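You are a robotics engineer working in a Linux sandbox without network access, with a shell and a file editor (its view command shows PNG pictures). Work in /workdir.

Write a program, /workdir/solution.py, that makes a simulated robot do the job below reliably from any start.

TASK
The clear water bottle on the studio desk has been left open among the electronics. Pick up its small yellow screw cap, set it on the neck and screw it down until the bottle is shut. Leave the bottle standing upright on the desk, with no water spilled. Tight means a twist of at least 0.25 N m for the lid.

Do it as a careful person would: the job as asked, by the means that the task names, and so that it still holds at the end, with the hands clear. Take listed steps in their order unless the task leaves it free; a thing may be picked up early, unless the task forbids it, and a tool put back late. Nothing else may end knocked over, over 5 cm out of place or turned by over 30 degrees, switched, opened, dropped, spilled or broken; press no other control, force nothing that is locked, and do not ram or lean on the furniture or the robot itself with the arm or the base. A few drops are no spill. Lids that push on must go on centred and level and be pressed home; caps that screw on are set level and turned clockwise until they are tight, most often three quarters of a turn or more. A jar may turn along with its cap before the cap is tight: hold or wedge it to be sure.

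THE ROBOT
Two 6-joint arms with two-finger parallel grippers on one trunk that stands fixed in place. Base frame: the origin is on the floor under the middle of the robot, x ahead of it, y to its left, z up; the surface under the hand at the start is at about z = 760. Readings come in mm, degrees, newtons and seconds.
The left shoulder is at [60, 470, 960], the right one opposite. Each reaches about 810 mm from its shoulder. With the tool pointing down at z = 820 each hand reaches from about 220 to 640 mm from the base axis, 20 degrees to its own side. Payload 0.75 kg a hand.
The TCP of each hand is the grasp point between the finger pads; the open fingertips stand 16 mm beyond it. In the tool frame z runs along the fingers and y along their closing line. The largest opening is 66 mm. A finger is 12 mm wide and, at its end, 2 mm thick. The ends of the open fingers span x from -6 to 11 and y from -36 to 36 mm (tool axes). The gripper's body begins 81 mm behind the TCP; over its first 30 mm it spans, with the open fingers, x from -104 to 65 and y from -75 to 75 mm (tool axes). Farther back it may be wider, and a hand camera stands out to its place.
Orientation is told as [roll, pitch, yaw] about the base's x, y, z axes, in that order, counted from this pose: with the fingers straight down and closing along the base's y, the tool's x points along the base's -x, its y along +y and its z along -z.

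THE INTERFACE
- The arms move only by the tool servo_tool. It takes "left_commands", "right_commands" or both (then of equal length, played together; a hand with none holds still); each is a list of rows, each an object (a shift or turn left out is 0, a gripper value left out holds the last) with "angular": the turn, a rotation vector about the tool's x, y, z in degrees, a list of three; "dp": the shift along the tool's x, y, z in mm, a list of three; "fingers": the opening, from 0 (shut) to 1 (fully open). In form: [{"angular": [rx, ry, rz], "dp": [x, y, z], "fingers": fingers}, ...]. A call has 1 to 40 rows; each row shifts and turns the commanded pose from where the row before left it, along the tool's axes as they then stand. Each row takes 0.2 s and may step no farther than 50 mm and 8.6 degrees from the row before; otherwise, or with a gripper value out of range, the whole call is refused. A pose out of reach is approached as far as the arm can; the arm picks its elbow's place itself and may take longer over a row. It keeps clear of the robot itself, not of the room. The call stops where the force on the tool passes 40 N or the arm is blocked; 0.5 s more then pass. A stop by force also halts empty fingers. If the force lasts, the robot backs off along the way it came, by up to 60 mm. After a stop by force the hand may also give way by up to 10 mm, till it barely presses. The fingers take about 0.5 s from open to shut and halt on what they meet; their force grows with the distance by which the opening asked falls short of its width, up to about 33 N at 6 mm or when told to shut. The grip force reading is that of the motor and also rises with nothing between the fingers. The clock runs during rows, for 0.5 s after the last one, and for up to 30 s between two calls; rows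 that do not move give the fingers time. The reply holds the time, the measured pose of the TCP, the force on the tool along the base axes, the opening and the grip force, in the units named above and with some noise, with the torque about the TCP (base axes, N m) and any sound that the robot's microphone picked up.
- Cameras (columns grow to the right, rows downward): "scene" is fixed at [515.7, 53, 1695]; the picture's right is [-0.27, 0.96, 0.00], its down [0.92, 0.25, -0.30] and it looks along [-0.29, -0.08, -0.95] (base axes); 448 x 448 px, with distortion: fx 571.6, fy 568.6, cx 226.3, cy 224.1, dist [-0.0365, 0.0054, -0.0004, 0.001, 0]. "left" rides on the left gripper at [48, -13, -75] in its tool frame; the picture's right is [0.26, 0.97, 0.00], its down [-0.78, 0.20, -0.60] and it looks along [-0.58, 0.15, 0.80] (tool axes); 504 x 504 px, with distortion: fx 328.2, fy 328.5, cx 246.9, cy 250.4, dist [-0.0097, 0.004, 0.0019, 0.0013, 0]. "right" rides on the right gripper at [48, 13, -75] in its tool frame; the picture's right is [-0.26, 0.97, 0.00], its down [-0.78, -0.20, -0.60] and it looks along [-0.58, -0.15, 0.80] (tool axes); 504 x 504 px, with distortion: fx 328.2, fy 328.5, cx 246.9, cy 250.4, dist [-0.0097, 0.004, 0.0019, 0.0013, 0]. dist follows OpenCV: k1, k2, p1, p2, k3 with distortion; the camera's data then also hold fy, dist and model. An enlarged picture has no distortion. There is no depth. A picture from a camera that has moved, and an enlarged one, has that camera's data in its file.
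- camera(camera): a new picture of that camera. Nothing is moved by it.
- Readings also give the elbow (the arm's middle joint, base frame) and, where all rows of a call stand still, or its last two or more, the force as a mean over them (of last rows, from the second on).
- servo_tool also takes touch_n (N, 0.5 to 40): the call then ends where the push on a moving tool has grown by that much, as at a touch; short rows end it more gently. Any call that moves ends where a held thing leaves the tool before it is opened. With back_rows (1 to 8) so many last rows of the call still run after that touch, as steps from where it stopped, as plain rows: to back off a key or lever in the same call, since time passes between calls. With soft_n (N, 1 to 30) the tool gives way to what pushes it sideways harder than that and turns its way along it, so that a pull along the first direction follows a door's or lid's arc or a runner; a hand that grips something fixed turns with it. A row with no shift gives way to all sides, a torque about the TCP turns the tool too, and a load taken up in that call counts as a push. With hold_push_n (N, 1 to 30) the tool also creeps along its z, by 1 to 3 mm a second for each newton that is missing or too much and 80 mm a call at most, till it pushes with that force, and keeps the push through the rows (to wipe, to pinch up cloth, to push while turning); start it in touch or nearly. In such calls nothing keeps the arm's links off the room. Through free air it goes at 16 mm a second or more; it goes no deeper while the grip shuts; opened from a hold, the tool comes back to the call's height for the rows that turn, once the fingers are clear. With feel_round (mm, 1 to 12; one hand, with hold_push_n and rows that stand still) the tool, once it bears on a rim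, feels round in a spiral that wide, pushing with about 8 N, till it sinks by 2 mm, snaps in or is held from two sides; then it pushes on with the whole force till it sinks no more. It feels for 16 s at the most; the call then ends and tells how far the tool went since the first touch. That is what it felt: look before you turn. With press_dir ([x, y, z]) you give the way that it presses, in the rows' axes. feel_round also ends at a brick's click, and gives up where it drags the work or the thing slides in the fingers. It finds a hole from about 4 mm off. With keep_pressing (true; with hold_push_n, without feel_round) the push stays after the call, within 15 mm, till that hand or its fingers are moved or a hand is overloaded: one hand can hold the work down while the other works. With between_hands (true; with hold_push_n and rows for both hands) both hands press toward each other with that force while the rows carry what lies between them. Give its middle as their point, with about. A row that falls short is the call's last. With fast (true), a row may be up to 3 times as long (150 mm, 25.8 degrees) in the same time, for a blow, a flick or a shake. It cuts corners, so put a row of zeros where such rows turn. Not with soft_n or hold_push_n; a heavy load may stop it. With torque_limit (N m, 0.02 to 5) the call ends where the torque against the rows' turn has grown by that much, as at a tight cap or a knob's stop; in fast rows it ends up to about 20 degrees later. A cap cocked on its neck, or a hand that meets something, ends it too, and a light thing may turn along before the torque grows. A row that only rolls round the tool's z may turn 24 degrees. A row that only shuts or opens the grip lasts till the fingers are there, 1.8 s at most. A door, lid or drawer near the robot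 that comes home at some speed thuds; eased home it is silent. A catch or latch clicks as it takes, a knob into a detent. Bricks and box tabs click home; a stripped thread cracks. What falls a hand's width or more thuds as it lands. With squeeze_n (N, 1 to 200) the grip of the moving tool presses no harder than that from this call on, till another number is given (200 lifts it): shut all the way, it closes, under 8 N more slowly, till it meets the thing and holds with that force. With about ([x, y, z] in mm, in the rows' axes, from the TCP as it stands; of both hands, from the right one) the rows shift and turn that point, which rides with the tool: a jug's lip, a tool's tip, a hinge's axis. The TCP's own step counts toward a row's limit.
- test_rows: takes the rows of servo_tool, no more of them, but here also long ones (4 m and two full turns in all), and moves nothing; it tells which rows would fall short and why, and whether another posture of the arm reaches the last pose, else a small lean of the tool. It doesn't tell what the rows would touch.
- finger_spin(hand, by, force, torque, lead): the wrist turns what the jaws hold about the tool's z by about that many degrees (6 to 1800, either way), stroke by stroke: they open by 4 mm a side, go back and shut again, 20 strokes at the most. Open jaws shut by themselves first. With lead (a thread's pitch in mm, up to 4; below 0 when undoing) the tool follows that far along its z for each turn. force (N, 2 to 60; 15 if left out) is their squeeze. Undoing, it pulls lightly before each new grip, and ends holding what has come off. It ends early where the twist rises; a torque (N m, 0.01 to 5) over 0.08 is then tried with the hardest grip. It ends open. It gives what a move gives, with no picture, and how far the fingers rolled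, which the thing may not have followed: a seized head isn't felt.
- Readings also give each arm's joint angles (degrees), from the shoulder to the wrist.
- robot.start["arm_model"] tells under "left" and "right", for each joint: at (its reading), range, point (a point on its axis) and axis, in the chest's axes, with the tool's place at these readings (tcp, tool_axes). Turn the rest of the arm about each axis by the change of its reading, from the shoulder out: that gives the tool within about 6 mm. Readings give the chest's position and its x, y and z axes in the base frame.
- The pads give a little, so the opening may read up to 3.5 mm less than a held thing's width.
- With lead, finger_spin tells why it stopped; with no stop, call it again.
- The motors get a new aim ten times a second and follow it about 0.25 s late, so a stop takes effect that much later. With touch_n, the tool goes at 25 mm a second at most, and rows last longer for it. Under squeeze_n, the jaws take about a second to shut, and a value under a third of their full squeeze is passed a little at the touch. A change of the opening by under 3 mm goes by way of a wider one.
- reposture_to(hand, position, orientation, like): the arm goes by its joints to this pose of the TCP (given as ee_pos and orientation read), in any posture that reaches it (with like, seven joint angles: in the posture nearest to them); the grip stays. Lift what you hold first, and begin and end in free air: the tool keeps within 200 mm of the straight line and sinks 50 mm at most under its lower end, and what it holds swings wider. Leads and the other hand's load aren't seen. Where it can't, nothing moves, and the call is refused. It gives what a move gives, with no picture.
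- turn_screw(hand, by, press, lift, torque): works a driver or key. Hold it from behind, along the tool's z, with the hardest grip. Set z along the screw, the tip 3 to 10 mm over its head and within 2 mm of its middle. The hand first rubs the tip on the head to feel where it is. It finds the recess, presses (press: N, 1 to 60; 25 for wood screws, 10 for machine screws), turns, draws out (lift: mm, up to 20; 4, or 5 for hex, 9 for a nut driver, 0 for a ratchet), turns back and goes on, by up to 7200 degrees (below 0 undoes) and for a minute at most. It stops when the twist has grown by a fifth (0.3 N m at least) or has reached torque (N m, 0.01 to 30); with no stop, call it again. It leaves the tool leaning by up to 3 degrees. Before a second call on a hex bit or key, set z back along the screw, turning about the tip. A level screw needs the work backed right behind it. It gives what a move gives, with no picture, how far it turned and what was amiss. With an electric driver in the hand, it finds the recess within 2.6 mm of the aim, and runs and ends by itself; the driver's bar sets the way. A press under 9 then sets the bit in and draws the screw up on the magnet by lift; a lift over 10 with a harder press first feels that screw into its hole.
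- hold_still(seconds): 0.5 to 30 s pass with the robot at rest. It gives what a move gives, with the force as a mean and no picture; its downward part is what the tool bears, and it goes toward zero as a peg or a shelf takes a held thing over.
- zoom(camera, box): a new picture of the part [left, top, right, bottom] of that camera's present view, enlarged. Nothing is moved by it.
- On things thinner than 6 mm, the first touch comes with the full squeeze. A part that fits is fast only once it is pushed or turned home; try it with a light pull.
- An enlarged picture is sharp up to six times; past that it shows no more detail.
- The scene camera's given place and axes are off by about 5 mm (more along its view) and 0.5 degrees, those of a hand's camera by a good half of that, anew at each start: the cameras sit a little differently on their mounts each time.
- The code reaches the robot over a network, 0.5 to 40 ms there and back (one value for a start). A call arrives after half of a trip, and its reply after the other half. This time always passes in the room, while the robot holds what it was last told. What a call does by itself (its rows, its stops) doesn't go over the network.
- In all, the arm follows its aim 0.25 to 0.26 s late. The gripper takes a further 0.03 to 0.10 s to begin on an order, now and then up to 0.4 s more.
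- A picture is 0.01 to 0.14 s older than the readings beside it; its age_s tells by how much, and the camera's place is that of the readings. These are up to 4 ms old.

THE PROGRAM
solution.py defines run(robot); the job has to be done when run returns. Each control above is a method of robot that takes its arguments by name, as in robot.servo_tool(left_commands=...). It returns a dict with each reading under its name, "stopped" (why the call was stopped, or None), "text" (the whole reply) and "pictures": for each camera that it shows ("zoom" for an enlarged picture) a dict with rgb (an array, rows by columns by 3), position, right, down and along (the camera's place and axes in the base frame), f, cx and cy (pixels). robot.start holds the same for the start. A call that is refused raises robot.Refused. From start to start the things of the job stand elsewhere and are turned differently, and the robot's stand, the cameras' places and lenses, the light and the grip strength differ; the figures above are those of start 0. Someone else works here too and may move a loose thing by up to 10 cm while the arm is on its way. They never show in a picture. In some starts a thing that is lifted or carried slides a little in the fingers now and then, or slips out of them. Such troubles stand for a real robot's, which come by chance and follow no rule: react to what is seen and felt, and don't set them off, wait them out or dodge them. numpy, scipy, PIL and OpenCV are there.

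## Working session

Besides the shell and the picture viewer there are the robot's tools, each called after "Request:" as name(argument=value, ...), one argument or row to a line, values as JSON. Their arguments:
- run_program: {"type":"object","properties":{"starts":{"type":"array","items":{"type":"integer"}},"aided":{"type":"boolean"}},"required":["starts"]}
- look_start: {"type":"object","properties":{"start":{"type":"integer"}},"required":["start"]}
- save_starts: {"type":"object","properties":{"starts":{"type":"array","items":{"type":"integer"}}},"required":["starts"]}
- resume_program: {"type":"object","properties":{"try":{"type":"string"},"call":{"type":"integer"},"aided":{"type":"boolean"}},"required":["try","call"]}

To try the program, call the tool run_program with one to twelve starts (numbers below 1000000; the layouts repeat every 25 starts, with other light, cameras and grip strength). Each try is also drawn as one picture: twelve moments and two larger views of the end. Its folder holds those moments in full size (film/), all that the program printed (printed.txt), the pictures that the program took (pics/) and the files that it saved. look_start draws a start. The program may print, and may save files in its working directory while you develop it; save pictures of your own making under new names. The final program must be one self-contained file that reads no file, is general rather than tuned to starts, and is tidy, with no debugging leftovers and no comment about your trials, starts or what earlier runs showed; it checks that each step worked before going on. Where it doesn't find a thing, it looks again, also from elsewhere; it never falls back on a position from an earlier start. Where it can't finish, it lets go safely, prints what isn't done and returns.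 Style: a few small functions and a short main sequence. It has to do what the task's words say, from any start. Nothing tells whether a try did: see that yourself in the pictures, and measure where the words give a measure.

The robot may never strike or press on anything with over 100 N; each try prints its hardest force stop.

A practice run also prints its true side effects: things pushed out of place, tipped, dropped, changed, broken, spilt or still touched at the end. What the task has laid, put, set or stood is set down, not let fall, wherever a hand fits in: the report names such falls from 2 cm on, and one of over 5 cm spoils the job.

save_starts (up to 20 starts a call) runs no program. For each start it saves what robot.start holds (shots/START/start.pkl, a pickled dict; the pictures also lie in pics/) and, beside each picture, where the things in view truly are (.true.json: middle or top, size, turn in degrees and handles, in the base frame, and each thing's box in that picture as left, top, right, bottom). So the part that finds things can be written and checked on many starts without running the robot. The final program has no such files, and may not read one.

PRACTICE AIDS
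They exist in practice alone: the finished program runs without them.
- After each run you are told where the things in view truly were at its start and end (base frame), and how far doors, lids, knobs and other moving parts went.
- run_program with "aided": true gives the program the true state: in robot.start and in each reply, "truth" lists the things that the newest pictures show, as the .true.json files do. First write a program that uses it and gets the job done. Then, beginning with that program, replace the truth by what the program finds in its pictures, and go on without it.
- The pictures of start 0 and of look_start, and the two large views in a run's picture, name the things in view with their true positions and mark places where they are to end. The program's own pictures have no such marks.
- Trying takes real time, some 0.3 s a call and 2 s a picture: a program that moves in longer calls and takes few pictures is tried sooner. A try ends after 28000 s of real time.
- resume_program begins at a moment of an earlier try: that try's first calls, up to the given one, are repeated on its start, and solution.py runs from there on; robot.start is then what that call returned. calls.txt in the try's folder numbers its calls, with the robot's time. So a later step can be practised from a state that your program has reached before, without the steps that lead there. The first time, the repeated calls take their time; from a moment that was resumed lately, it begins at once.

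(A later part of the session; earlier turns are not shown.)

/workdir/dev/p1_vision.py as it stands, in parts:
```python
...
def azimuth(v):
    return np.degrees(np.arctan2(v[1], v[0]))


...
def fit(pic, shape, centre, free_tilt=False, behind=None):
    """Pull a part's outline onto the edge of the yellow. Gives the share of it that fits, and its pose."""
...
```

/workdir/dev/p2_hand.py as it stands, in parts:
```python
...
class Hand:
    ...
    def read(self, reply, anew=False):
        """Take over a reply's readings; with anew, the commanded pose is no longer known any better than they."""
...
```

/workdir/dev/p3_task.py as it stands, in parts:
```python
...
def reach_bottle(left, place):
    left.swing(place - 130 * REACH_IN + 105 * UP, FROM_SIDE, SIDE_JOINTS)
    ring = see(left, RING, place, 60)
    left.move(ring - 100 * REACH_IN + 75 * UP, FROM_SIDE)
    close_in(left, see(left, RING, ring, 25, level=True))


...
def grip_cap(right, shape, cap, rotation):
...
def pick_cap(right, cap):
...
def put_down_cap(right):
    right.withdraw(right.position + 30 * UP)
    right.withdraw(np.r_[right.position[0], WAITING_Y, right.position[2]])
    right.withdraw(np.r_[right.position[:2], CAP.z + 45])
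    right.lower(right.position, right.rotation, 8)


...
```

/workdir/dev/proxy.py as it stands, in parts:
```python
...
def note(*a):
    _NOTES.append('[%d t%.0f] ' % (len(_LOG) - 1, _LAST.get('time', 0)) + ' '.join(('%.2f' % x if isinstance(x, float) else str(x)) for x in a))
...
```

```bash
cd /workdir; cat > dev/final.sh <<'E'
cd /workdir; cat dev/p1_vision.py dev/p2_hand.py dev/p3_task.py | grep -v "^ *note(" > solution.py
E
sh dev/final.sh; python3 - <<'E'
import ast,re
s=open('/workdir/solution.py').read(); t=ast.parse(s)
names=[n.name for n in ast.walk(t) if isinstance(n,(ast.FunctionDef,ast.ClassDef))]+[x.id for n in t.body if isinstance(n,ast.Assign) for tt in n.targets for x in ast.walk(tt) if isinstance(x,ast.Name)]
print('unused',[n for n in names if len(re.findall(r'\b'+n+r'\b',s))<2])
print(len(s.split('\n')),'lines; long:',[(i+1,len(l)) for i,l in enumerate(s.split('\n')) if len(l)>120])
E
sed -n '/finding things/,$p' solution.py
```

```text
unused ['azimuth', 'run', '__init__', 'FINGER_TIP']
697 lines; long: [(290, 123), (336, 122), (390, 126), (395, 122)]
# ---------------------------------------------------------------- finding things

LEFTWARD = np.array([0.0, 1.0, 0.0])
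FROM_ABOVE = turn(90 * UP) @ TOOL_DOWN  # the right hand, its camera looking to the left
VANTAGES = np.array([(400, -190, 1070), (330, -120, 1070), (430, -360, 1070), (350, -500, 1070)], float)
PATCHES = [(x, y) for y in (40, -120, -280, 200, -440) for x in (420, 270, 570)]


def see(hand, shape, guess, spread, **options):
    centre = hand.look(shape, guess, spread, **options)
    if centre is None:
        raise Trouble(f"the {hand.side} hand lost sight of the {shape.name}")
    return centre


def aloft(right, point):
    """The place over a point, or as near as the right arm gets to it, that is clear of the bottle."""
    away = (point - right.shoulder)[:2]
    return np.r_[right.shoulder[:2] + away * min(1, 470 / np.linalg.norm(away)), 1050]


def find(right, shape):
    """Search the desk patch by patch, from one vantage after another."""
    right.move(aloft(right, right.position))
    for vantage in VANTAGES:
        right.move(vantage, FROM_ABOVE)
        for patch in PATCHES:
            centre = right.spot(shape, np.r_[patch, shape.z], (90, 90, 14))[1]
            if centre is not None:
                centre = right.look(shape, centre, 25, level=shape is RING)
            if centre is not None and abs(centre[2] - shape.z) < 30:
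                return centre
    raise Trouble(f"the {shape.name} is not to be seen")


# ---------------------------------------------------------------- the bottle (left hand)

REACH_IN = heading(-80)
FROM_SIDE = np.column_stack([UP, np.cross(REACH_IN, UP), REACH_IN])  # the left hand, its camera on top
SIDE_JOINTS = (50, 0, 130, -30, -50, -160)
LEFT_REST = np.array([330.0, 300.0, 1090.0])
NECK, SHOULDER = 1.0, 25.0  # below the ring: where the bottle is carried, and where it is held against the twist
LIFT = 20.0


def close_in(left, ring):
    """Bring the open fingers down round the bottle's neck."""
    left.move(ring - 25 * REACH_IN + 35 * UP, FROM_SIDE)
    ring = see(left, RING, ring, 14, level=True)
    left.move(ring - 7 * UP, FROM_SIDE, step=10)


def reach_bottle(left, place):
    left.swing(place - 130 * REACH_IN + 105 * UP, FROM_SIDE, SIDE_JOINTS)
    ring = see(left, RING, place, 60)
    left.move(ring - 100 * REACH_IN + 75 * UP, FROM_SIDE)
    close_in(left, see(left, RING, ring, 25, level=True))


def ring_at_hand(left):
    return see(left, RING, np.r_[left.position[:2], RING.z], (30, 30, 14))


def holds_bottle(left):
    return 18 < left.width < 45


def grip_bottle(left, ring, below):
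    left.settle(ring - below * UP, FROM_SIDE, (2, 1, 2), fine=True)
    if np.linalg.norm(ring - below * UP - left.position) > 5:
        raise Trouble("the left hand doesn't get to the bottle")
    left.grip(0)
    if not holds_bottle(left):
        raise Trouble("the left hand missed the bottle")


def hangs_by(left):
    """How far the gripped bottle's ring is below the fingers."""
    ring = left.spot(RING, left.position - 10 * UP, (2, 2, 24))[1] if holds_bottle(left) else None
    return np.inf if ring is None else (left.position - ring)[2]


def lift_over(left, way):
    """Lift the gripped bottle a little, take it along this way and stand it down: at once, if it slides."""
    start, rotation = left.position + LIFT * UP, left.rotation
    if left.settle(start, rotation, (4, 8, 8), 2):
        left.shift(-8 * UP)  # takes back the command's lead, or the arm would leap as it sets off
    for share in np.linspace(0, 1, 2 + int(np.linalg.norm(way) / 25))[1:]:
        if hangs_by(left) > 7 or left.shift(*left.error(start + share * way, rotation), step=8):
            break
    if hangs_by(left) < 14:  # otherwise it is on the desk already
        left.lower(left.position, rotation, 8)


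def release_bottle(left):
    """Open the fingers round the neck. If they have come off it, they first rise clear of the mouth."""
    slipped = not holds_bottle(left)
    if slipped:
        left.settle(left.position + 20 * UP, left.rotation, (6, 8, 8), 3)
    left.grip(66)
    if slipped:
        close_in(left, ring_at_hand(left))


def carry_bottle(left, shift):
    """Stand the bottle so far from where it is. Gives the place of its ring."""
    ring = ring_at_hand(left)
    goal = ring + shift
    for _ in range(10):
        way = (goal - ring) * FLAT
        if np.linalg.norm(way) < 15:
            return ring
        grip_bottle(left, ring, NECK)
        lift_over(left, way)
        release_bottle(left)
        ring = ring_at_hand(left)
    raise Trouble("the bottle won't be carried")


# ---------------------------------------------------------------- the cap (right hand)

CAP_IN_HAND = np.array([0.0, 0.0, 11.5])
WAITING_Y = -320.0  # where the right hand keeps out of the bottle's way
PITCH = 3.0


def holds_cap(right):
    return 26 < right.width < 34


def held_cap(right):
    if not holds_cap(right):
        raise Trouble("the cap is not in the hand")
    return see(right, CAP, right.to_base(CAP_IN_HAND), 6)


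def grip_cap(right, shape, cap, rotation):
    for _ in range(3):
        right.settle(cap - rotation @ CAP_IN_HAND, rotation, (0.7, 0.8, 1), fine=True)
        cap = see(right, shape, cap, 6)
        if np.all(np.abs(right.to_tool(cap) - CAP_IN_HAND) < 1.5):
            break
    right.grip(0)
    if not holds_cap(right):
        raise Trouble("the right hand missed the cap")


def pick_cap(right, cap):
    if right.posture(cap, FROM_ABOVE, right.joints) is None:
        raise Trouble("the cap lies out of the right arm's reach")
    right.move(aloft(right, cap - 100 * LEFTWARD), FROM_ABOVE)
    right.move(cap - 100 * LEFTWARD + 110 * UP)
    cap = see(right, CAP, cap, 40)
    for back, above, spread in ((100, 50, 12), (0, 45, 10), (0, 25, 6)):
        right.steer(cap - back * LEFTWARD + above * UP, FROM_ABOVE)
        right.settle(cap - back * LEFTWARD + above * UP, FROM_ABOVE, (2, 2, 4))
        cap = see(right, CAP, cap, spread, level=back > 0)
    right.steer(cap - FROM_ABOVE @ CAP_IN_HAND, FROM_ABOVE, step=5)
    grip_cap(right, CAP, cap, FROM_ABOVE)
    right.move(right.aim + 35 * UP, step=10)
    held_cap(right)


def put_down_cap(right):
    right.withdraw(right.position + 30 * UP)
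    right.withdraw(np.r_[right.position[0], WAITING_Y, right.position[2]])
    right.withdraw(np.r_[right.position[:2], CAP.z + 45])
    right.lower(right.position, right.rotation, 8)


def twist_cap(right, by, **options):
    """Turn the held cap clockwise along its thread. Tells whether the twist stopped it."""
    down = right.aim_rotation[:, 2]
    return right.shift(by * PITCH / 360 * down, by * down, pace=5, **options)


def regrip(right, cap):
    """Let go of the cap on the neck, wind the wrist back and take the cap anew."""
    position, rotation = right.position, right.rotation
    right.grip(50)
    right.settle(position, rotation, (3, 3, 3), fine=True)
    back = right.joints[5] + 165
    right.shift(twist=-back * right.aim_rotation[:, 2], pace=20)
    grip_cap(right, SHUT, cap, turn(back * UP) @ rotation)


def lower_cap(right, ring):
    """Line the held cap up with the neck by eye and let it down. Gives its place in the hand."""
    right.move(ring + 5 * LEFTWARD + 63 * UP, FROM_ABOVE)
    right.settle(ring + 5 * LEFTWARD + 54 * UP, FROM_ABOVE, (3, 3, 5), 1.5)
    cap = held_cap(right)
    ring, in_hand = see(right, RING, ring, 10, behind=cap), right.to_tool(cap)
    right.lower(ring - FROM_ABOVE @ in_hand, FROM_ABOVE, 1.0)
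    if holds_cap(right):
        return in_hand
    regrip(right, ring + NECK_HEIGHT * UP)  # it has slipped out right over the neck
    return CAP_IN_HAND


def set_cap(right, place):
    """Start the cap on the thread; a light pull tells that it has caught. Gives the cap's place."""
    right.move(np.r_[right.aim[:2], place[2] + 75])
    right.move(place - 110 * LEFTWARD + 75 * UP)
    ring = see(right, RING, place, 40, behind=held_cap(right))
    for attempt in range(4):
        in_hand = lower_cap(right, ring)
        if attempt:
            right.servo([{}] * 5, hold_push_n=5, feel_round=5)
        twist_cap(right, 120, hold_push_n=3, torque_limit=0.25, about=in_hand.tolist())
        cap = right.to_base(in_hand)
        right.servo([{}] * 15, hold_push_n=3, press_dir=right.along_rows(UP).tolist())
        if (right.to_base(in_hand) - cap)[2] < 6 or not holds_cap(right):
            regrip(right, cap)
            return cap
    raise Trouble("the cap doesn't take the thread")


def screw_down(right, cap):
    """Run the cap down in long strokes, then nip it up in short ones. Gives the twist that it took."""
    twists = []
    for _ in range(50):
        if right.joints[5] > (165 if twists else 125) or not holds_cap(right):
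            regrip(right, cap)
        stopped = twist_cap(right, 4, rest=3) if twists else twist_cap(right, 40, rest=3, torque_limit=0.25)
        twists = twists + [right.twist] if stopped or right.twist > 0.17 else []
        if twists and (twists[-1] > 0.45 or len(twists) > 8 and np.median(twists[-5:]) > 0.33):
            return max(twists)
    raise Trouble("the cap is on the bottle, but not tight")


# ---------------------------------------------------------------- the job

RIGHT_REACH = 505.0  # from its shoulder, with the hand over the bottle


def work_place(right, bottle, cap):
    """A place for the bottle that both arms reach. Between the bottle's x and the cap's there is desk."""
    x = np.clip(410, *sorted((bottle[0], cap[0])))
    return np.array([x, right.shoulder[1] + np.sqrt(RIGHT_REACH ** 2 - (x - right.shoulder[0]) ** 2), RING.z])


def bring_together(left, right):
    """Take the cap in the right hand, and hold the bottle at the work place with the left. Gives that place."""
    left.swing(LEFT_REST, TOOL_DOWN, left.home)
    bottle, cap = find(right, RING), find(right, CAP)
    right.move(VANTAGES[2])
    reach_bottle(left, bottle)
    bottle = find(right, RING)  # it may have been moved in the meantime
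    place = work_place(right, bottle, cap)
    if np.linalg.norm((bottle - cap)[:2]) < 155 or bottle[1] < cap[1]:  # no room for the right hand
        aside = (cap[1] + 175 - bottle[1]) * LEFTWARD
        carry_bottle(left, aside)
        bottle = bottle + aside
    pick_cap(right, cap)
    right.move(np.r_[place[0], WAITING_Y, right.aim[2]])
    grip_bottle(left, carry_bottle(left, place - bottle), SHOULDER)
    return place


def let_go(left, right):
    """Open both hands and take them clear of the bottle."""
    right.grip(66)
    right.withdraw(right.position + 50 * UP)
    right.withdraw(right.position - 100 * LEFTWARD)
    right.withdraw(aloft(right, right.position))
    left.grip(66)
    if left.position[2] < 1040:
        left.withdraw(np.r_[(left.position - 130 * REACH_IN)[:2], 1060])


def put_cap_on(left, right):
    """Get the cap onto the thread, beginning afresh whenever a thing has moved or slipped."""
    for _ in range(5):
        try:
            return set_cap(right, bring_together(left, right))
        except (Trouble, right.robot.Refused) as trouble:
            print(f"Starting over: {trouble}.")
            if holds_cap(right):
                put_down_cap(right)
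            let_go(left, right)
    raise Trouble("the cap is not on the bottle")


def run(robot):
    left, right = Hand(robot, "left"), Hand(robot, "right")
    try:
        cap = put_cap_on(left, right)
        twist = screw_down(right, cap)
    except (Trouble, robot.Refused) as trouble:
        let_go(left, right)
        print(f"Not done: {trouble}.")
        return
    let_go(left, right)
    right.shift(twist=turn_between(right.rotation, FROM_ABOVE))
    if right.look(SHUT, cap, 25) is None:
        print("The cap was turned tight, but the bottle is not seen standing in its place.")
    else:
        print(f"The bottle is shut and stands upright; the last twist read {twist:.2f} N m.")
```

```bash
cd /workdir; cat dev/final.sh; cat solution.py
```

```text
cd /workdir; cat dev/p1_vision.py dev/p2_hand.py dev/p3_task.py | grep -v "^ *note(" > solution.py
"""Screw the yellow cap onto the open water bottle.

The right hand picks up the cap. The left hand takes the bottle by its shoulder, stands it within the right
arm's reach and holds it while the right hand sets the cap on the neck and turns it tight. Both hands are
steered by their own cameras: by the cap, and by the yellow ring that sits under the bottle's thread.
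Lengths are in mm and angles in degrees.
"""
import warnings
from collections import namedtuple

import cv2
import numpy as np
from scipy.ndimage import map_coordinates
from scipy.spatial.transform import Rotation

UP = np.array([0.0, 0.0, 1.0])
FLAT = np.array([1.0, 1.0, 0.0])
TOOL_DOWN = np.diag([-1.0, 1.0, -1.0])
DESK_Z = 760.0
BOX = np.array([(x, y, z) for x in (-1, 1) for y in (-1, 1) for z in (-1, 1)])

# Round parts: circles (radius, height over the middle) and the height of the middle when on the desk.
Shape = namedtuple("Shape", "name circles z")
CAP = Shape("cap", ((15.4, -6.5), (15.4, 5.0), (14.9, 6.1), (13.9, 6.5)), DESK_Z + 6.5)
RING = Shape("bottle", ((15.4, -2.0), (15.4, 2.0)), DESK_Z + 195.0)
SHUT = Shape("capped neck", ((15.2, -13.0), *CAP.circles), DESK_Z + 210.0)
NECK_RADIUS = 14.0
NECK_HEIGHT = 17.0  # the mouth over the ring's middle

# Outline of one open finger as its hand's camera sees it (tool axes); the other is its mirror image.
FINGER = np.array([(13.0, 49.4, -14.3), (7.7, 33.2, 16.2), (-2.4, 33.0, 15.8), (-12.4, 35.7, -12.1)])
FINGER_TIP = 16.0

Fit = namedtuple("Fit", "share centre axis")


class Trouble(Exception):
    """A step did not work."""


# ---------------------------------------------------------------- geometry

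def unit(v):
    return v / np.linalg.norm(v, axis=-1, keepdims=True)


def turn(vector):
    return Rotation.from_rotvec(vector, degrees=True).as_matrix()


def turn_between(old, new):
    """Rotation vector (base axes) that takes one orientation to another."""
    return Rotation.from_matrix(new @ old.T).as_rotvec(degrees=True)


def lean(axis):
    """The rotation that tips the vertical onto this axis."""
    return Rotation.align_vectors([axis], [UP])[0].as_matrix()


def angle(a, b):
    return np.degrees(np.arctan2(np.linalg.norm(np.cross(a, b)), a @ b))


def azimuth(v):
    return np.degrees(np.arctan2(v[1], v[0]))


def heading(degrees):
    return turn(UP * degrees)[:, 0]


def grid(centre, half, step):
    spans = [np.arange(-h, h + 1e-6, step) for h in np.broadcast_to(half, 3)]
    return centre + np.stack(np.meshgrid(*spans), -1).reshape(-1, 3)


# ---------------------------------------------------------------- pictures

def project(pic, points):
    d = points - pic["position"]
    depth = np.maximum(d @ pic["along"], 1.0)
    x, y = d @ pic["right"] / depth, d @ pic["down"] / depth
    k1, k2 = pic.get("dist", (0, 0))[:2]
    r2 = np.minimum(x * x + y * y, 2.0)
    bend = 1 + k1 * r2 + k2 * r2 * r2
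    return np.stack([pic["cx"] + pic["f"] * x * bend, pic["cy"] + pic.get("fy", pic["f"]) * y * bend], -1)


def sample(image, pixels):
    return map_coordinates(image, [pixels[..., 1], pixels[..., 0]], order=1, mode="constant")


def in_picture(pic, pixels):
    return np.all((pixels > 3) & (pixels < np.array(pic["rgb"].shape[1::-1]) - 4), axis=-1)


def yellowness(pic):
    r, g, b = np.moveaxis(pic["rgb"].astype(np.float32), 2, 0)
    return 2 * np.clip((np.minimum(r, g) - b) / (np.maximum(r, g) + 25), 0, 0.5)


def uncovered(pic, cap):
    """1 for the pixels that a held cap (if any) leaves free, else 0."""
    free = np.ones(pic["rgb"].shape[:2], np.uint8)
    if cap is not None:
        rim = project(pic, cap + 1.1 * outline(pic, CAP, cap)[0])
        cv2.fillConvexPoly(free, rim.round().astype(np.int32), 0)
    return free


def zoom_box(pic, points):
    """The square part of a camera's view that holds these points, at most six times enlarged."""
    size = pic["rgb"].shape[0]
    pixels = np.clip(project(pic, points), 0, size)
    half = np.clip(np.ptp(pixels, axis=0).max(), size / 6, size) / 2
    middle = np.clip((pixels.min(axis=0) + pixels.max(axis=0)) / 2, half, size - half)
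    return [int(round(v)) for v in (*(middle - half), *(middle + half))]


def outline(pic, shape, centre, axis=UP):
    """Rim points (from the centre) that make up a part's silhouette, and their outward normals in the picture."""
    sight = unit(pic["position"] - centre + 1e-3)
    side = unit(np.cross(axis, sight))
    a = np.radians(np.arange(0, 360, 3.0))[:, None]
    radial = np.cos(a) * np.cross(side, axis) + np.sin(a) * side
    points = np.vstack([r * radial + z * axis for r, z in shape.circles])
    points = points[cv2.convexHull(project(pic, centre + points).astype(np.float32), returnPoints=False)[:, 0]]
    if shape is RING:  # the clear neck bends the view of the ring's far side
        path = points[:, None] + np.linspace(0, NECK_HEIGHT, 9)[:, None] * sight / max(sight @ axis, 0.3)
        points = points[np.linalg.norm(np.cross(path, axis), axis=2).min(axis=1) > NECK_RADIUS]
    pixels = project(pic, centre + points)
    normals = unit(project(pic, centre + points + 0.001 * np.cross(axis, points)) - pixels) @ [[0, 1], [-1, 0]]
    return points, normals * np.sign(np.sum(normals * (pixels - project(pic, centre)), axis=1))[:, None]


def search(pic, shape, places, behind=None):
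    """The place where the part's silhouette is most yellow inside and least outside, and that contrast."""
    yellow = yellowness(pic) * uncovered(pic, behind)
    places = places[in_picture(pic, project(pic, places))]
    cells = np.floor(places / 60) @ [1, 100, 10000]
    best = (None, 0.0)
    for cell in np.unique(cells):
        group = places[cells == cell]
        rim = outline(pic, shape, group.mean(axis=0))[0][::3]
        sight = unit(pic["position"] - group.mean(axis=0))
        out = unit(rim - np.outer(rim @ sight, sight))

        def mean(offsets):
            return sample(yellow, project(pic, group[:, None] + offsets)).mean(axis=1)

        group = group[mean((rim - out)[::5]) > 0.03]
        if len(group):
            band, middle = mean(rim - out), mean(0.4 * rim)  # a ring is hollow; glare may whiten a cap's middle
            score = (band - 0.5 * middle if shape is RING else 0.75 * band + 0.25 * middle) - mean(rim + 2.5 * out)
            if score.max() > best[1]:
                best = (group[score.argmax()], score.max())
    return best


def find_edges(pic, pixels, normals, reach):
    """How far along each normal (within reach, in pixels) the yellow ends, and whether it does end there."""
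    r, g, b = np.moveaxis(pic["rgb"].astype(np.float32), 2, 0)
    steps = np.linspace(-1, 1, 61) * max(reach, 3.0)
    level = sample(cv2.GaussianBlur((r + g) / 2 - b, (0, 0), 1.0), pixels[:, None] + steps[:, None] * normals[:, None])
    fall = -np.gradient(level, axis=1)
    rough = np.argmax(fall / (np.maximum(level, 0) + 40) * np.exp(-(steps / steps[-1]) ** 2), axis=1)
    offset = steps[np.argmax(fall * (np.abs(steps - steps[rough][:, None]) <= 2.5), axis=1)]
    inner, outer = (sample(yellowness(pic), pixels + (offset + gap)[:, None] * normals) for gap in (-3, 3))
    return offset, (inner - outer > 0.2) & (np.abs(offset) < steps[-1])


def fit(pic, shape, centre, free_tilt=False, behind=None):
    """Pull a part's outline onto the edge of the yellow. Gives the share of it that fits, and its pose."""
    axis = UP
    for reach in (3.0, 3.0, 2.5, 2.0, 1.5, 1.0, 0.8, 0.6, 0.6):
        scale = pic["f"] / max((centre - pic["position"]) @ pic["along"], 30)
        points, normals = outline(pic, shape, centre, axis)
        pixels = project(pic, centre + points)
        shown = in_picture(pic, pixels) & (sample(uncovered(pic, behind), pixels) > 0)
        offset, sharp = find_edges(pic, pixels, normals, reach * scale)
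        offset, sharp = offset / scale, sharp & shown
        tilts = lean(axis).T[:2 if free_tilt else 0]
        moves = [*np.eye(3), *(np.radians(np.cross(t, points)) for t in tilts)]
        slopes = np.stack([np.sum((project(pic, centre + points + 0.01 * m) - pixels) * normals, axis=1)
                           for m in moves], axis=1) / (0.01 * scale)
        step = np.zeros(len(moves))
        for width in (1.0, 0.5, 0.3, 0.3):
            weighted = slopes.T * sharp / (1 + ((offset - slopes @ step) / (width * reach)) ** 2) ** 2
            step = np.linalg.solve(weighted @ slopes + 0.01 * reach * np.eye(len(moves)), weighted @ offset)
        centre, axis = centre + step[:3], turn(step[3:] @ tilts) @ axis
    fits = sharp & (np.abs(offset - slopes @ step) < max(0.35, 1 / scale))
    return Fit(fits.sum() / max(shown.sum(), 35), centre, axis)


def mount_error(pic):
    """How far a hand's camera sits from its given place, told by its open fingers (pic in tool axes)."""
    light = cv2.GaussianBlur(np.log(pic["rgb"].astype(np.float32).sum(axis=2) + 30), (0, 0), 1.0)
    corners = np.array([FINGER, (FINGER * [1, -1, 1])[::-1]])
    starts, runs = corners[:, :-1].reshape(-1, 1, 3), np.diff(corners, axis=1).reshape(-1, 1, 3)
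    points = starts + runs * np.linspace(0.05, 0.95, 12)[:, None]
    normals = unit(project(pic, points + 0.01 * runs) - project(pic, points)) @ [[0, 1], [-1, 0]]
    error = np.zeros(3)
    for half, step, gap, limit in ((10, 1.0, 2.0, 0.3), (1.6, 0.2, 0.7, 0.6)):
        errors = grid(error, half, step)
        pixels = project(pic, points - errors[:, None, None])
        contrast = sample(light, pixels + gap * normals) - sample(light, pixels - gap * normals)
        error = errors[np.clip(contrast, -limit, limit).mean(axis=(1, 2)).argmax()]
    return error


# ---------------------------------------------------------------- one arm with its camera

class Hand:
    """Places are in the frame of this arm's own readings. Its wrist truly stands some degrees off: that is skew."""

    JOINTS = [0, 1, 3, 4, 5, 6]
    NUDGE = np.array([0.07, 0.5, 0.14, 0.14, 0.14, 0.14])  # least change of aim for a joint that sticks

    def __init__(self, robot, side):
        self.robot, self.side = robot, side
        model, chest = robot.start["arm_model"][side], np.array(robot.start["chest axes"]).T
        origin = np.array(robot.start["chest position"])
        self.home, self.limits = np.array(model["at"])[self.JOINTS], np.array(model["range"])[self.JOINTS]
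        self.pivots = np.array(model["point"])[self.JOINTS] @ chest.T + origin
        self.axes = unit(np.array(model["axis"])[self.JOINTS] @ chest.T)
        self.home_pose = chest @ model["tcp"] + origin, chest @ np.array(model["tool_axes"]).T
        self.shoulder = self.pivots[1]
        self.skew = np.eye(3)
        self.read(robot.start, anew=True)
        pic = robot.start["pictures"][side]
        self.lens = {**pic, **{k: self.rotation.T @ pic[k] for k in ("right", "down", "along")},
                     "position": self.to_tool(pic["position"])}
        self.lens["position"] = self.lens["position"] + mount_error(self.lens)

    def read(self, reply, anew=False):
        """Take over a reply's readings; with anew, the commanded pose is no longer known any better than they."""
        side = self.side
        self.position = np.array(reply[side + "_ee_pos"], float)
        turned = Rotation.from_euler("xyz", reply[side + "_orientation"], degrees=True).as_matrix()
        self.rotation = self.skew @ turned @ TOOL_DOWN
        self.joints = np.array(reply[side + "_joint angles"])[self.JOINTS]
        self.width = reply[side + "_width"]
        self.twist = -np.array(reply[side + "_wrist_torque"]) @ self.rotation[:, 2]
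        if anew:
            self.aim, self.aim_rotation = self.position, self.rotation
        return reply

    def to_tool(self, point):
        return (point - self.position) @ self.rotation

    def to_base(self, point):
        return self.position + self.rotation @ point

    def error(self, position, rotation):
        """The shift and the turn that the tool still lacks of a pose."""
        return position - self.position, turn_between(self.rotation, rotation)

    def kinematics(self, joints):
        """The tool's place, its orientation and the Jacobian (mm and degrees per degree)."""
        rotation, shift, axes, pivots = np.eye(3), np.zeros(3), [], []
        for axis, pivot, change in zip(self.axes, self.pivots, joints - self.home):
            axes.append(rotation @ axis)
            pivots.append(rotation @ pivot + shift)
            rotation = rotation @ turn(axis * change)
            shift = pivots[-1] - rotation @ pivot
        position = rotation @ self.home_pose[0] + shift
        jacobian = np.vstack([np.radians(np.cross(axes, position - pivots)).T, np.transpose(axes)])
        return position, rotation @ self.home_pose[1], jacobian

    def posture(self, position, rotation, like):
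        """Joint angles near these that reach a pose well inside the joints' ranges, or None."""
        joints = np.array(like, float)
        for _ in range(40):
            here, turned, jacobian = self.kinematics(joints)
            error = np.r_[position - here, turn_between(turned, rotation)]
            if np.abs(error).max() < 0.05:
                joints = (joints + 180) % 360 - 180
                inside = np.all(joints > self.limits[:, 0] + 5) and np.all(joints < self.limits[:, 1] - 5)
                return joints if inside else None
            change = np.linalg.solve(jacobian.T @ jacobian + 1e-3 * np.eye(6), jacobian.T @ error)
            joints += change * min(1, 20 / np.abs(change).max())
        return None

    def along_rows(self, shift):
        return self.skew @ shift @ self.aim_rotation

    def servo(self, rows, **options):
        reply = self.robot.servo_tool(**{self.side + "_commands": rows}, **options)
        return self.read(reply, anew=bool(reply["stopped"]) or "out of reach" in reply["text"] or "hold_push_n" in options)

    def shift(self, shift=(0, 0, 0), twist=(0, 0, 0), step=30.0, pace=8.0, rest=0, **options):
        """Shift and turn the commanded pose (base axes) in even rows. Tells why it stopped short, if it did."""
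        shift, twist = np.array(shift, float), np.array(twist, float)
        count = int(np.clip(np.ceil(max(np.linalg.norm(shift) / step, np.linalg.norm(twist) / pace)), 1, 40))
        rows = []
        for _ in range(count):
            rows.append({"dp": (self.along_rows(shift) / count).tolist(),
                         "angular": (twist @ self.aim_rotation / count).tolist()})
            self.aim_rotation = turn(twist / count) @ self.aim_rotation
        self.aim, width = self.aim + shift, self.width
        stopped = self.servo(rows + [{}] * rest, **options)["stopped"]
        return "it lost what it held" if self.width < width - 10 else stopped

    def move(self, position, rotation=None, **options):
        """A straight move through free air."""
        twist = np.zeros(3) if rotation is None else turn_between(self.aim_rotation, rotation)
< truncated lines 310-346 >
...tion, within):
        """Let the tool down over a place till it bears lightly on something, steering it on the way."""
        still = 0
        for _ in range(12):
            height, (shift, twist) = self.position[2], self.error(position, rotation)
            if still >= 3 and np.linalg.norm(shift * FLAT) < within:
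                return
            if self.shift(shift * FLAT, twist, rest=2, hold_push_n=3, press_dir=self.along_rows(-UP).tolist()):
                return
            still = still + 1 if height - self.position[2] < 1 else 0

    def grip(self, opening, squeeze=200):
        self.servo([{"fingers": opening / 66}, {}, {}], squeeze_n=squeeze)
        return self.width

    def swing(self, position, rotation, like):
        """Go by the joints to a pose, in the posture nearest to these angles."""
        rotation = self.skew.T @ rotation
        joints = self.posture(position, rotation, like)
        if joints is None:
            raise Trouble(f"the {self.side} arm can't reach its place")
        with warnings.catch_warnings():  # a level tool's roll and yaw are not unique
            warnings.simplefilter("ignore")
            orientation = Rotation.from_matrix(rotation @ TOOL_DOWN).as_euler("xyz", degrees=True)
        self.read(self.robot.reposture_to(hand=self.side, position=position.tolist(), orientation=orientation.tolist(),
                                          like=np.insert(joints, 2, 0).tolist()), anew=True)

    def picture(self, points):
        """An enlarged picture of these points."""
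        pose = {k: self.rotation @ self.lens[k] for k in ("right", "down", "along")}
        pose["position"] = self.to_base(self.lens["position"])
        reply = self.robot.zoom(camera=self.side, box=zoom_box({**self.lens, **pose}, points))
        return {**reply["pictures"]["zoom"], **pose}

    def spot(self, shape, guess, spread, behind=None):
        """A picture of the space within spread of a guess, and the likeliest place of a part in it or None."""
        half = np.broadcast_to(spread, 3)
        pic = self.picture(guess + BOX * (half + [17, 17, 8]))
        centre, contrast = search(pic, shape, grid(guess, half, 2.0 + half[0] / 60), behind)
        return pic, centre if contrast > 0.2 else None

    def look(self, shape, guess, spread, level=False, behind=None):
        """The middle of a part, or None. With level, the part is known to stand upright and tells the skew."""
        pic, centre = self.spot(shape, guess, spread, behind)
        if centre is None:
            return None
        fits = [fit(pic, shape, centre + farther * (centre - pic["position"]), level, behind) for farther in (0, 0.08, -0.08)]
        share, centre, axis = max(fits, key=lambda f: f.share)
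        if share < 0.6 or angle(axis, UP) > 15:
            return None
        upright = lean(axis).T
        self.skew, self.rotation, self.aim_rotation = (upright @ r for r in (self.skew, self.rotation, self.aim_rotation))
        return self.position + upright @ (centre - self.position)


# ---------------------------------------------------------------- finding things

LEFTWARD = np.array([0.0, 1.0, 0.0])
FROM_ABOVE = turn(90 * UP) @ TOOL_DOWN  # the right hand, its camera looking to the left
VANTAGES = np.array([(400, -190, 1070), (330, -120, 1070), (430, -360, 1070), (350, -500, 1070)], float)
PATCHES = [(x, y) for y in (40, -120, -280, 200, -440) for x in (420, 270, 570)]


def see(hand, shape, guess, spread, **options):
    centre = hand.look(shape, guess, spread, **options)
    if centre is None:
        raise Trouble(f"the {hand.side} hand lost sight of the {shape.name}")
    return centre


def aloft(right, point):
    """The place over a point, or as near as the right arm gets to it, that is clear of the bottle."""
    away = (point - right.shoulder)[:2]
    return np.r_[right.shoulder[:2] + away * min(1, 470 / np.linalg.norm(away)), 1050]


def find(right, shape):
    """Search the desk patch by patch, from one vantage after another."""
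    right.move(aloft(right, right.position))
    for vantage in VANTAGES:
        right.move(vantage, FROM_ABOVE)
        for patch in PATCHES:
            centre = right.spot(shape, np.r_[patch, shape.z], (90, 90, 14))[1]
            if centre is not None:
                centre = right.look(shape, centre, 25, level=shape is RING)
            if centre is not None and abs(centre[2] - shape.z) < 30:
                return centre
    raise Trouble(f"the {shape.name} is not to be seen")


# ---------------------------------------------------------------- the bottle (left hand)

REACH_IN = heading(-80)
FROM_SIDE = np.column_stack([UP, np.cross(REACH_IN, UP), REACH_IN])  # the left hand, its camera on top
SIDE_JOINTS = (50, 0, 130, -30, -50, -160)
LEFT_REST = np.array([330.0, 300.0, 1090.0])
NECK, SHOULDER = 1.0, 25.0  # below the ring: where the bottle is carried, and where it is held against the twist
LIFT = 20.0


def close_in(left, ring):
    """Bring the open fingers down round the bottle's neck."""
    left.move(ring - 25 * REACH_IN + 35 * UP, FROM_SIDE)
    ring = see(left, RING, ring, 14, level=True)
    left.move(ring - 7 * UP, FROM_SIDE, step=10)


def reach_bottle(left, place):
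    left.swing(place - 130 * REACH_IN + 105 * UP, FROM_SIDE, SIDE_JOINTS)
    ring = see(left, RING, place, 60)
    left.move(ring - 100 * REACH_IN + 75 * UP, FROM_SIDE)
    close_in(left, see(left, RING, ring, 25, level=True))


def ring_at_hand(left):
    return see(left, RING, np.r_[left.position[:2], RING.z], (30, 30, 14))


def holds_bottle(left):
    return 18 < left.width < 45


def grip_bottle(left, ring, below):
    left.settle(ring - below * UP, FROM_SIDE, (2, 1, 2), fine=True)
    if np.linalg.norm(ring - below * UP - left.position) > 5:
        raise Trouble("the left hand doesn't get to the bottle")
    left.grip(0)
    if not holds_bottle(left):
        raise Trouble("the left hand missed the bottle")


def hangs_by(left):
    """How far the gripped bottle's ring is below the fingers."""
    ring = left.spot(RING, left.position - 10 * UP, (2, 2, 24))[1] if holds_bottle(left) else None
    return np.inf if ring is None else (left.position - ring)[2]


def lift_over(left, way):
    """Lift the gripped bottle a little, take it along this way and stand it down: at once, if it slides."""
    start, rotation = left.position + LIFT * UP, left.rotation
    if left.settle(start, rotation, (4, 8, 8), 2):
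        left.shift(-8 * UP)  # takes back the command's lead, or the arm would leap as it sets off
    for share in np.linspace(0, 1, 2 + int(np.linalg.norm(way) / 25))[1:]:
        if hangs_by(left) > 7 or left.shift(*left.error(start + share * way, rotation), step=8):
            break
    if hangs_by(left) < 14:  # otherwise it is on the desk already
        left.lower(left.position, rotation, 8)


def release_bottle(left):
    """Open the fingers round the neck. If they have come off it, they first rise clear of the mouth."""
    slipped = not holds_bottle(left)
    if slipped:
        left.settle(left.position + 20 * UP, left.rotation, (6, 8, 8), 3)
    left.grip(66)
    if slipped:
        close_in(left, ring_at_hand(left))


def carry_bottle(left, shift):
    """Stand the bottle so far from where it is. Gives the place of its ring."""
    ring = ring_at_hand(left)
    goal = ring + shift
    for _ in range(10):
        way = (goal - ring) * FLAT
        if np.linalg.norm(way) < 15:
            return ring
        grip_bottle(left, ring, NECK)
        lift_over(left, way)
        release_bottle(left)
        ring = ring_at_hand(left)
    raise Trouble("the bottle won't be carried")


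# ---------------------------------------------------------------- the cap (right hand)

CAP_IN_HAND = np.array([0.0, 0.0, 11.5])
WAITING_Y = -320.0  # where the right hand keeps out of the bottle's way
PITCH = 3.0


def holds_cap(right):
    return 26 < right.width < 34


def held_cap(right):
    if not holds_cap(right):
        raise Trouble("the cap is not in the hand")
    return see(right, CAP, right.to_base(CAP_IN_HAND), 6)


def grip_cap(right, shape, cap, rotation):
    for _ in range(3):
        right.settle(cap - rotation @ CAP_IN_HAND, rotation, (0.7, 0.8, 1), fine=True)
        cap = see(right, shape, cap, 6)
        if np.all(np.abs(right.to_tool(cap) - CAP_IN_HAND) < 1.5):
            break
    right.grip(0)
    if not holds_cap(right):
        raise Trouble("the right hand missed the cap")


def pick_cap(right, cap):
    if right.posture(cap, FROM_ABOVE, right.joints) is None:
        raise Trouble("the cap lies out of the right arm's reach")
    right.move(aloft(right, cap - 100 * LEFTWARD), FROM_ABOVE)
    right.move(cap - 100 * LEFTWARD + 110 * UP)
    cap = see(right, CAP, cap, 40)
    for back, above, spread in ((100, 50, 12), (0, 45, 10), (0, 25, 6)):
        right.steer(cap - back * LEFTWARD + above * UP, FROM_ABOVE)
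        right.settle(cap - back * LEFTWARD + above * UP, FROM_ABOVE, (2, 2, 4))
        cap = see(right, CAP, cap, spread, level=back > 0)
    right.steer(cap - FROM_ABOVE @ CAP_IN_HAND, FROM_ABOVE, step=5)
    grip_cap(right, CAP, cap, FROM_ABOVE)
    right.move(right.aim + 35 * UP, step=10)
    held_cap(right)


def put_down_cap(right):
    right.withdraw(right.position + 30 * UP)
    right.withdraw(np.r_[right.position[0], WAITING_Y, right.position[2]])
    right.withdraw(np.r_[right.position[:2], CAP.z + 45])
    right.lower(right.position, right.rotation, 8)


def twist_cap(right, by, **options):
    """Turn the held cap clockwise along its thread. Tells whether the twist stopped it."""
    down = right.aim_rotation[:, 2]
    return right.shift(by * PITCH / 360 * down, by * down, pace=5, **options)


def regrip(right, cap):
    """Let go of the cap on the neck, wind the wrist back and take the cap anew."""
    position, rotation = right.position, right.rotation
    right.grip(50)
    right.settle(position, rotation, (3, 3, 3), fine=True)
    back = right.joints[5] + 165
    right.shift(twist=-back * right.aim_rotation[:, 2], pace=20)
    grip_cap(right, SHUT, cap, turn(back * UP) @ rotation)


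def lower_cap(right, ring):
    """Line the held cap up with the neck by eye and let it down. Gives its place in the hand."""
    right.move(ring + 5 * LEFTWARD + 63 * UP, FROM_ABOVE)
    right.settle(ring + 5 * LEFTWARD + 54 * UP, FROM_ABOVE, (3, 3, 5), 1.5)
    cap = held_cap(right)
    ring, in_hand = see(right, RING, ring, 10, behind=cap), right.to_tool(cap)
    right.lower(ring - FROM_ABOVE @ in_hand, FROM_ABOVE, 1.0)
    if holds_cap(right):
        return in_hand
    regrip(right, ring + NECK_HEIGHT * UP)  # it has slipped out right over the neck
    return CAP_IN_HAND


def set_cap(right, place):
    """Start the cap on the thread; a light pull tells that it has caught. Gives the cap's place."""
    right.move(np.r_[right.aim[:2], place[2] + 75])
    right.move(place - 110 * LEFTWARD + 75 * UP)
    ring = see(right, RING, place, 40, behind=held_cap(right))
    for attempt in range(4):
        in_hand = lower_cap(right, ring)
        if attempt:
            right.servo([{}] * 5, hold_push_n=5, feel_round=5)
        twist_cap(right, 120, hold_push_n=3, torque_limit=0.25, about=in_hand.tolist())
        cap = right.to_base(in_hand)
        right.servo([{}] * 15, hold_push_n=3, press_dir=right.along_rows(UP).tolist())
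        if (right.to_base(in_hand) - cap)[2] < 6 or not holds_cap(right):
            regrip(right, cap)
            return cap
    raise Trouble("the cap doesn't take the thread")


def screw_down(right, cap):
    """Run the cap down in long strokes, then nip it up in short ones. Gives the twist that it took."""
    twists = []
    for _ in range(50):
        if right.joints[5] > (165 if twists else 125) or not holds_cap(right):
            regrip(right, cap)
        stopped = twist_cap(right, 4, rest=3) if twists else twist_cap(right, 40, rest=3, torque_limit=0.25)
        twists = twists + [right.twist] if stopped or right.twist > 0.17 else []
        if twists and (twists[-1] > 0.45 or len(twists) > 8 and np.median(twists[-5:]) > 0.33):
            return max(twists)
    raise Trouble("the cap is on the bottle, but not tight")


# ---------------------------------------------------------------- the job

RIGHT_REACH = 505.0  # from its shoulder, with the hand over the bottle


def work_place(right, bottle, cap):
    """A place for the bottle that both arms reach. Between the bottle's x and the cap's there is desk."""
    x = np.clip(410, *sorted((bottle[0], cap[0])))
    return np.array([x, right.shoulder[1] + np.sqrt(RIGHT_REACH ** 2 - (x - right.shoulder[0]) ** 2), RING.z])


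def bring_together(left, right):
    """Take the cap in the right hand, and hold the bottle at the work place with the left. Gives that place."""
    left.swing(LEFT_REST, TOOL_DOWN, left.home)
    bottle, cap = find(right, RING), find(right, CAP)
    right.move(VANTAGES[2])
    reach_bottle(left, bottle)
    bottle = find(right, RING)  # it may have been moved in the meantime
    place = work_place(right, bottle, cap)
    if np.linalg.norm((bottle - cap)[:2]) < 155 or bottle[1] < cap[1]:  # no room for the right hand
        aside = (cap[1] + 175 - bottle[1]) * LEFTWARD
        carry_bottle(left, aside)
        bottle = bottle + aside
    pick_cap(right, cap)
    right.move(np.r_[place[0], WAITING_Y, right.aim[2]])
    grip_bottle(left, carry_bottle(left, place - bottle), SHOULDER)
    return place


def let_go(left, right):
    """Open both hands and take them clear of the bottle."""
    right.grip(66)
    right.withdraw(right.position + 50 * UP)
    right.withdraw(right.position - 100 * LEFTWARD)
    right.withdraw(aloft(right, right.position))
    left.grip(66)
    if left.position[2] < 1040:
        left.withdraw(np.r_[(left.position - 130 * REACH_IN)[:2], 1060])


def put_cap_on(left, right):
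    """Get the cap onto the thread, beginning afresh whenever a thing has moved or slipped."""
    for _ in range(5):
        try:
            return set_cap(right, bring_together(left, right))
        except (Trouble, right.robot.Refused) as trouble:
            print(f"Starting over: {trouble}.")
            if holds_cap(right):
                put_down_cap(right)
            let_go(left, right)
    raise Trouble("the cap is not on the bottle")


def run(robot):
    left, right = Hand(robot, "left"), Hand(robot, "right")
    try:
        cap = put_cap_on(left, right)
        twist = screw_down(right, cap)
    except (Trouble, robot.Refused) as trouble:
        let_go(left, right)
        print(f"Not done: {trouble}.")
        return
    let_go(left, right)
    right.shift(twist=turn_between(right.rotation, FROM_ABOVE))
    if right.look(SHUT, cap, 25) is None:
        print("The cap was turned tight, but the bottle is not seen standing in its place.")
    else:
        print(f"The bottle is shut and stands upright; the last twist read {twist:.2f} N m.")
```

```bash
cd /workdir; sed -n 305,350p solution.py; grep -n "azimuth\|FINGER_TIP" dev/*.py; awk 'length>120{print FILENAME": "FNR": "length}' dev/p*.py; grep -n "note(" dev/p*.py
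```

```text
    def move(self, position, rotation=None, **options):
        """A straight move through free air."""
        twist = np.zeros(3) if rotation is None else turn_between(self.aim_rotation, rotation)
        stopped = self.shift(position - self.aim, twist, **options)
        if stopped:
            raise Trouble(f"the {self.side} hand was held up: {stopped}")

    def steer(self, position, rotation, **options):
        """Like move, but the command keeps the lead that it has over the tool."""
        self.move(self.aim + position - self.position, rotation @ self.rotation.T @ self.aim_rotation, **options)

    def withdraw(self, position):
        """Go to a free place; a stop by the joints' friction doesn't end that."""
        for _ in range(3):
            if not self.shift(position - self.position, step=12):
                return

    def settle(self, position, rotation, within=(1.0, 1.0, 2.0), degrees=1.0, fine=False):
        """Work off the joints' friction till the tool reads within so much (tool axes) of a pose.

        The shoulder sticks worst; small errors, and with fine all errors, are left to the other joints.
        """
        asked = before = np.zeros(6)
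        weights = np.array([1, 1, 1, 0.3, 0.3, 0.3])
        for _ in range(16):
            error = np.concatenate(self.error(position, rotation))
            if np.all(np.abs(error[:3] @ rotation) <= within) and (fine or np.linalg.norm(error[3:]) <= degrees):
                return True
            jacobian = self.kinematics(self.joints)[2]
            change = np.linalg.lstsq(jacobian, error, rcond=1e-3)[0]
            if fine or abs(change[1]) < 0.4 * degrees:
                change = np.linalg.lstsq(weights[:, None] * jacobian * [1, 0, 1, 1, 1, 1], weights * error, rcond=1e-3)[0]
            stuck = (change * asked > 0) & (np.abs(change) > 0.7 * np.abs(before)) & (np.abs(change) > 0.4 * self.NUDGE)
            before = change
            asked = np.where(stuck, np.sign(change) * np.maximum(np.abs(change), self.NUDGE), change)
            if self.shift(*np.split(jacobian @ asked, 2), step=10):
                break
        return False

    def lower(self, position, rotation, within):
        """Let the tool down over a place till it bears lightly on something, steering it on the way."""
        still = 0
        for _ in range(12):
            height, (shift, twist) = self.position[2], self.error(position, rotation)
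            if still >= 3 and np.linalg.norm(shift * FLAT) < within:
                return
dev/base.py:28:FINGER_TIP = 16.0
dev/base.py:61:def azimuth(v):
dev/p1_old.py:30:FINGER_TIP = 16.0
dev/p1_old.py:63:def azimuth(v):
dev/p1_vision.py:32:FINGER_TIP = 16.0
dev/p1_vision.py:65:def azimuth(v):
dev/p2_hand.py: 80: 123
dev/p2_hand.py: 126: 122
dev/p2_hand.py: 180: 126
dev/p2_hand.py: 185: 122
dev/p3_task.py: 230: 122
dev/proxy.py: 8: 144
dev/proxy.py: 10: 156
dev/proxy.py: 19: 121
dev/proxy.py: 21: 181
dev/proxy.py: 38: 159
dev/proxy.py: 39: 284
dev/proxy.py: 46: 164
dev/proxy.py: 50: 126
dev/proxy.py: 59: 144
dev/p3_task.py:82:    note('   hangs', None if ring is None else ring - left.position, _C[0], left.position, left.width, _truth())
dev/p3_task.py:197:    note('touch', right.to_base(in_hand) - ring, right.position)
dev/p3_task.py:216:        note('seated', cap - ring, 'pulled', right.to_base(in_hand) - cap, right.width)
dev/p3_task.py:230:        note('turn', right.joints[5] + 165, right.twist, right.width, right.position, _LOG[-1][2]['left_wrist_torque'][2])
dev/p3_task.py:256:    note('found', bottle, cap, 'work', place)
dev/p3_task.py:284:            note('TROUBLE', trouble, _truth())
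dev/proxy.py:7:def note(*a):
dev/proxy.py:22:                if extra: note('   TEXT', name, extra)
dev/proxy.py:39:        note(' ', by, self.side[0], shape.name[0], r, 'tool', self.to_tool(f.centre if r is None else r), *(['tilt', np.degrees(f.axis[:2]), 'skew', turn_between(np.eye(3), self.skew)] if k.get('level') else []), 'c', _C[0], 'sh', [int(100 * t[0].share) for t in _TRY], '|', _truth())
dev/proxy.py:40:    else: note(' ', by, self.side[0], shape.name[0], 'NOTHING at', guess, _C[0], '|', _truth())
dev/proxy.py:46:    note('  settle', self.side, ok, len(_LOG) - n, 'err', (p - self.position) @ R, turn_between(self.rotation, R), 'at', self.position, 'q', self.joints); return ok
dev/proxy.py:50:    w = _grip(self, *a, **k); note('  grip', self.side, a, k, w, 'force', _LOG[-1][2][self.side + '_gripper_force']); return w
dev/proxy.py:57:        note(_tb.format_exc()); print(_tb.format_exc().strip().split('\n')[-1])
```

```bash
cd /workdir; cp -r dev dev_backup_$(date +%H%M) 2>/dev/null; python3 - <<'EOF'
import re
def sub(path, old, new):
    s = open(path).read()
    assert s.count(old) == 1, (path, old, s.count(old))
    open(path, "w").write(s.replace(old, new))
p1, p2, p3 = "dev/p1_vision.py", "dev/p2_hand.py", "dev/p3_task.py"
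sub(p1, "FINGER_TIP = 16.0\n", "")
sub(p1, "def azimuth(v):\n    return np.degrees(np.arctan2(v[1], v[0]))\n\n\n", "")
sub(p2, '''        return self.read(reply, anew=bool(reply["stopped"]) or "out of reach" in reply["text"] or "hold_push_n" in options)
''', '''        strayed = reply["stopped"] or "out of reach" in reply["text"] or "hold_push_n" in options
        return self.read(reply, anew=bool(strayed))
''')
sub(p2, '''                change = np.linalg.lstsq(weights[:, None] * jacobian * [1, 0, 1, 1, 1, 1], weights * error, rcond=1e-3)[0]
''', '''                others = weights[:, None] * jacobian * [1, 0, 1, 1, 1, 1]
                change = np.linalg.lstsq(others, weights * error, rcond=1e-3)[0]
''')
sub(p2, '''        fits = [fit(pic, shape, centre + farther * (centre - pic["position"]), level, behind) for farther in (0, 0.08, -0.08)]
''', '''        sight = centre - pic["position"]
        fits = [fit(pic, shape, centre + farther * sight, level, behind) for farther in (0, 0.08, -0.08)]
''')
sub(p2, '''        self.skew, self.rotation, self.aim_rotation = (upright @ r for r in (self.skew, self.rotation, self.aim_rotation))
''', '''        self.skew, self.rotation = upright @ self.skew, upright @ self.rotation
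        self.aim_rotation = upright @ self.aim_rotation
''')
sub(p3, '''def reach_bottle(left, place):
''', '''def reach_bottle(left, place):
    """Come at the bottle from the side, looking for it anew at each stage."""
''')
sub(p3, '''def grip_cap(right, shape, cap, rotation):
''', '''def grip_cap(right, shape, cap, rotation):
    """Centre the open fingers on the cap by eye and shut them."""
''')
sub(p3, '''def pick_cap(right, cap):
''', '''def pick_cap(right, cap):
    """Take the cap from the desk, looking for it anew at each stage."""
''')
sub(p3, '''def put_down_cap(right):
''', '''def put_down_cap(right):
    """Let the held cap down onto the desk, away from the bottle."""
''')
EOF
sh dev/final.sh; awk 'length>120{print FILENAME": "FNR": "length}' solution.py; python3 -m pyflakes solution.py 2>&1 | head; python3 -c "import ast;ast.parse(open('solution.py').read());print('ok')"; wc -l solution.py; grep -n "note\|truth\|open(" solution.py
```

```text
python3.13: No module named pyflakes
ok
699 solution.py
```

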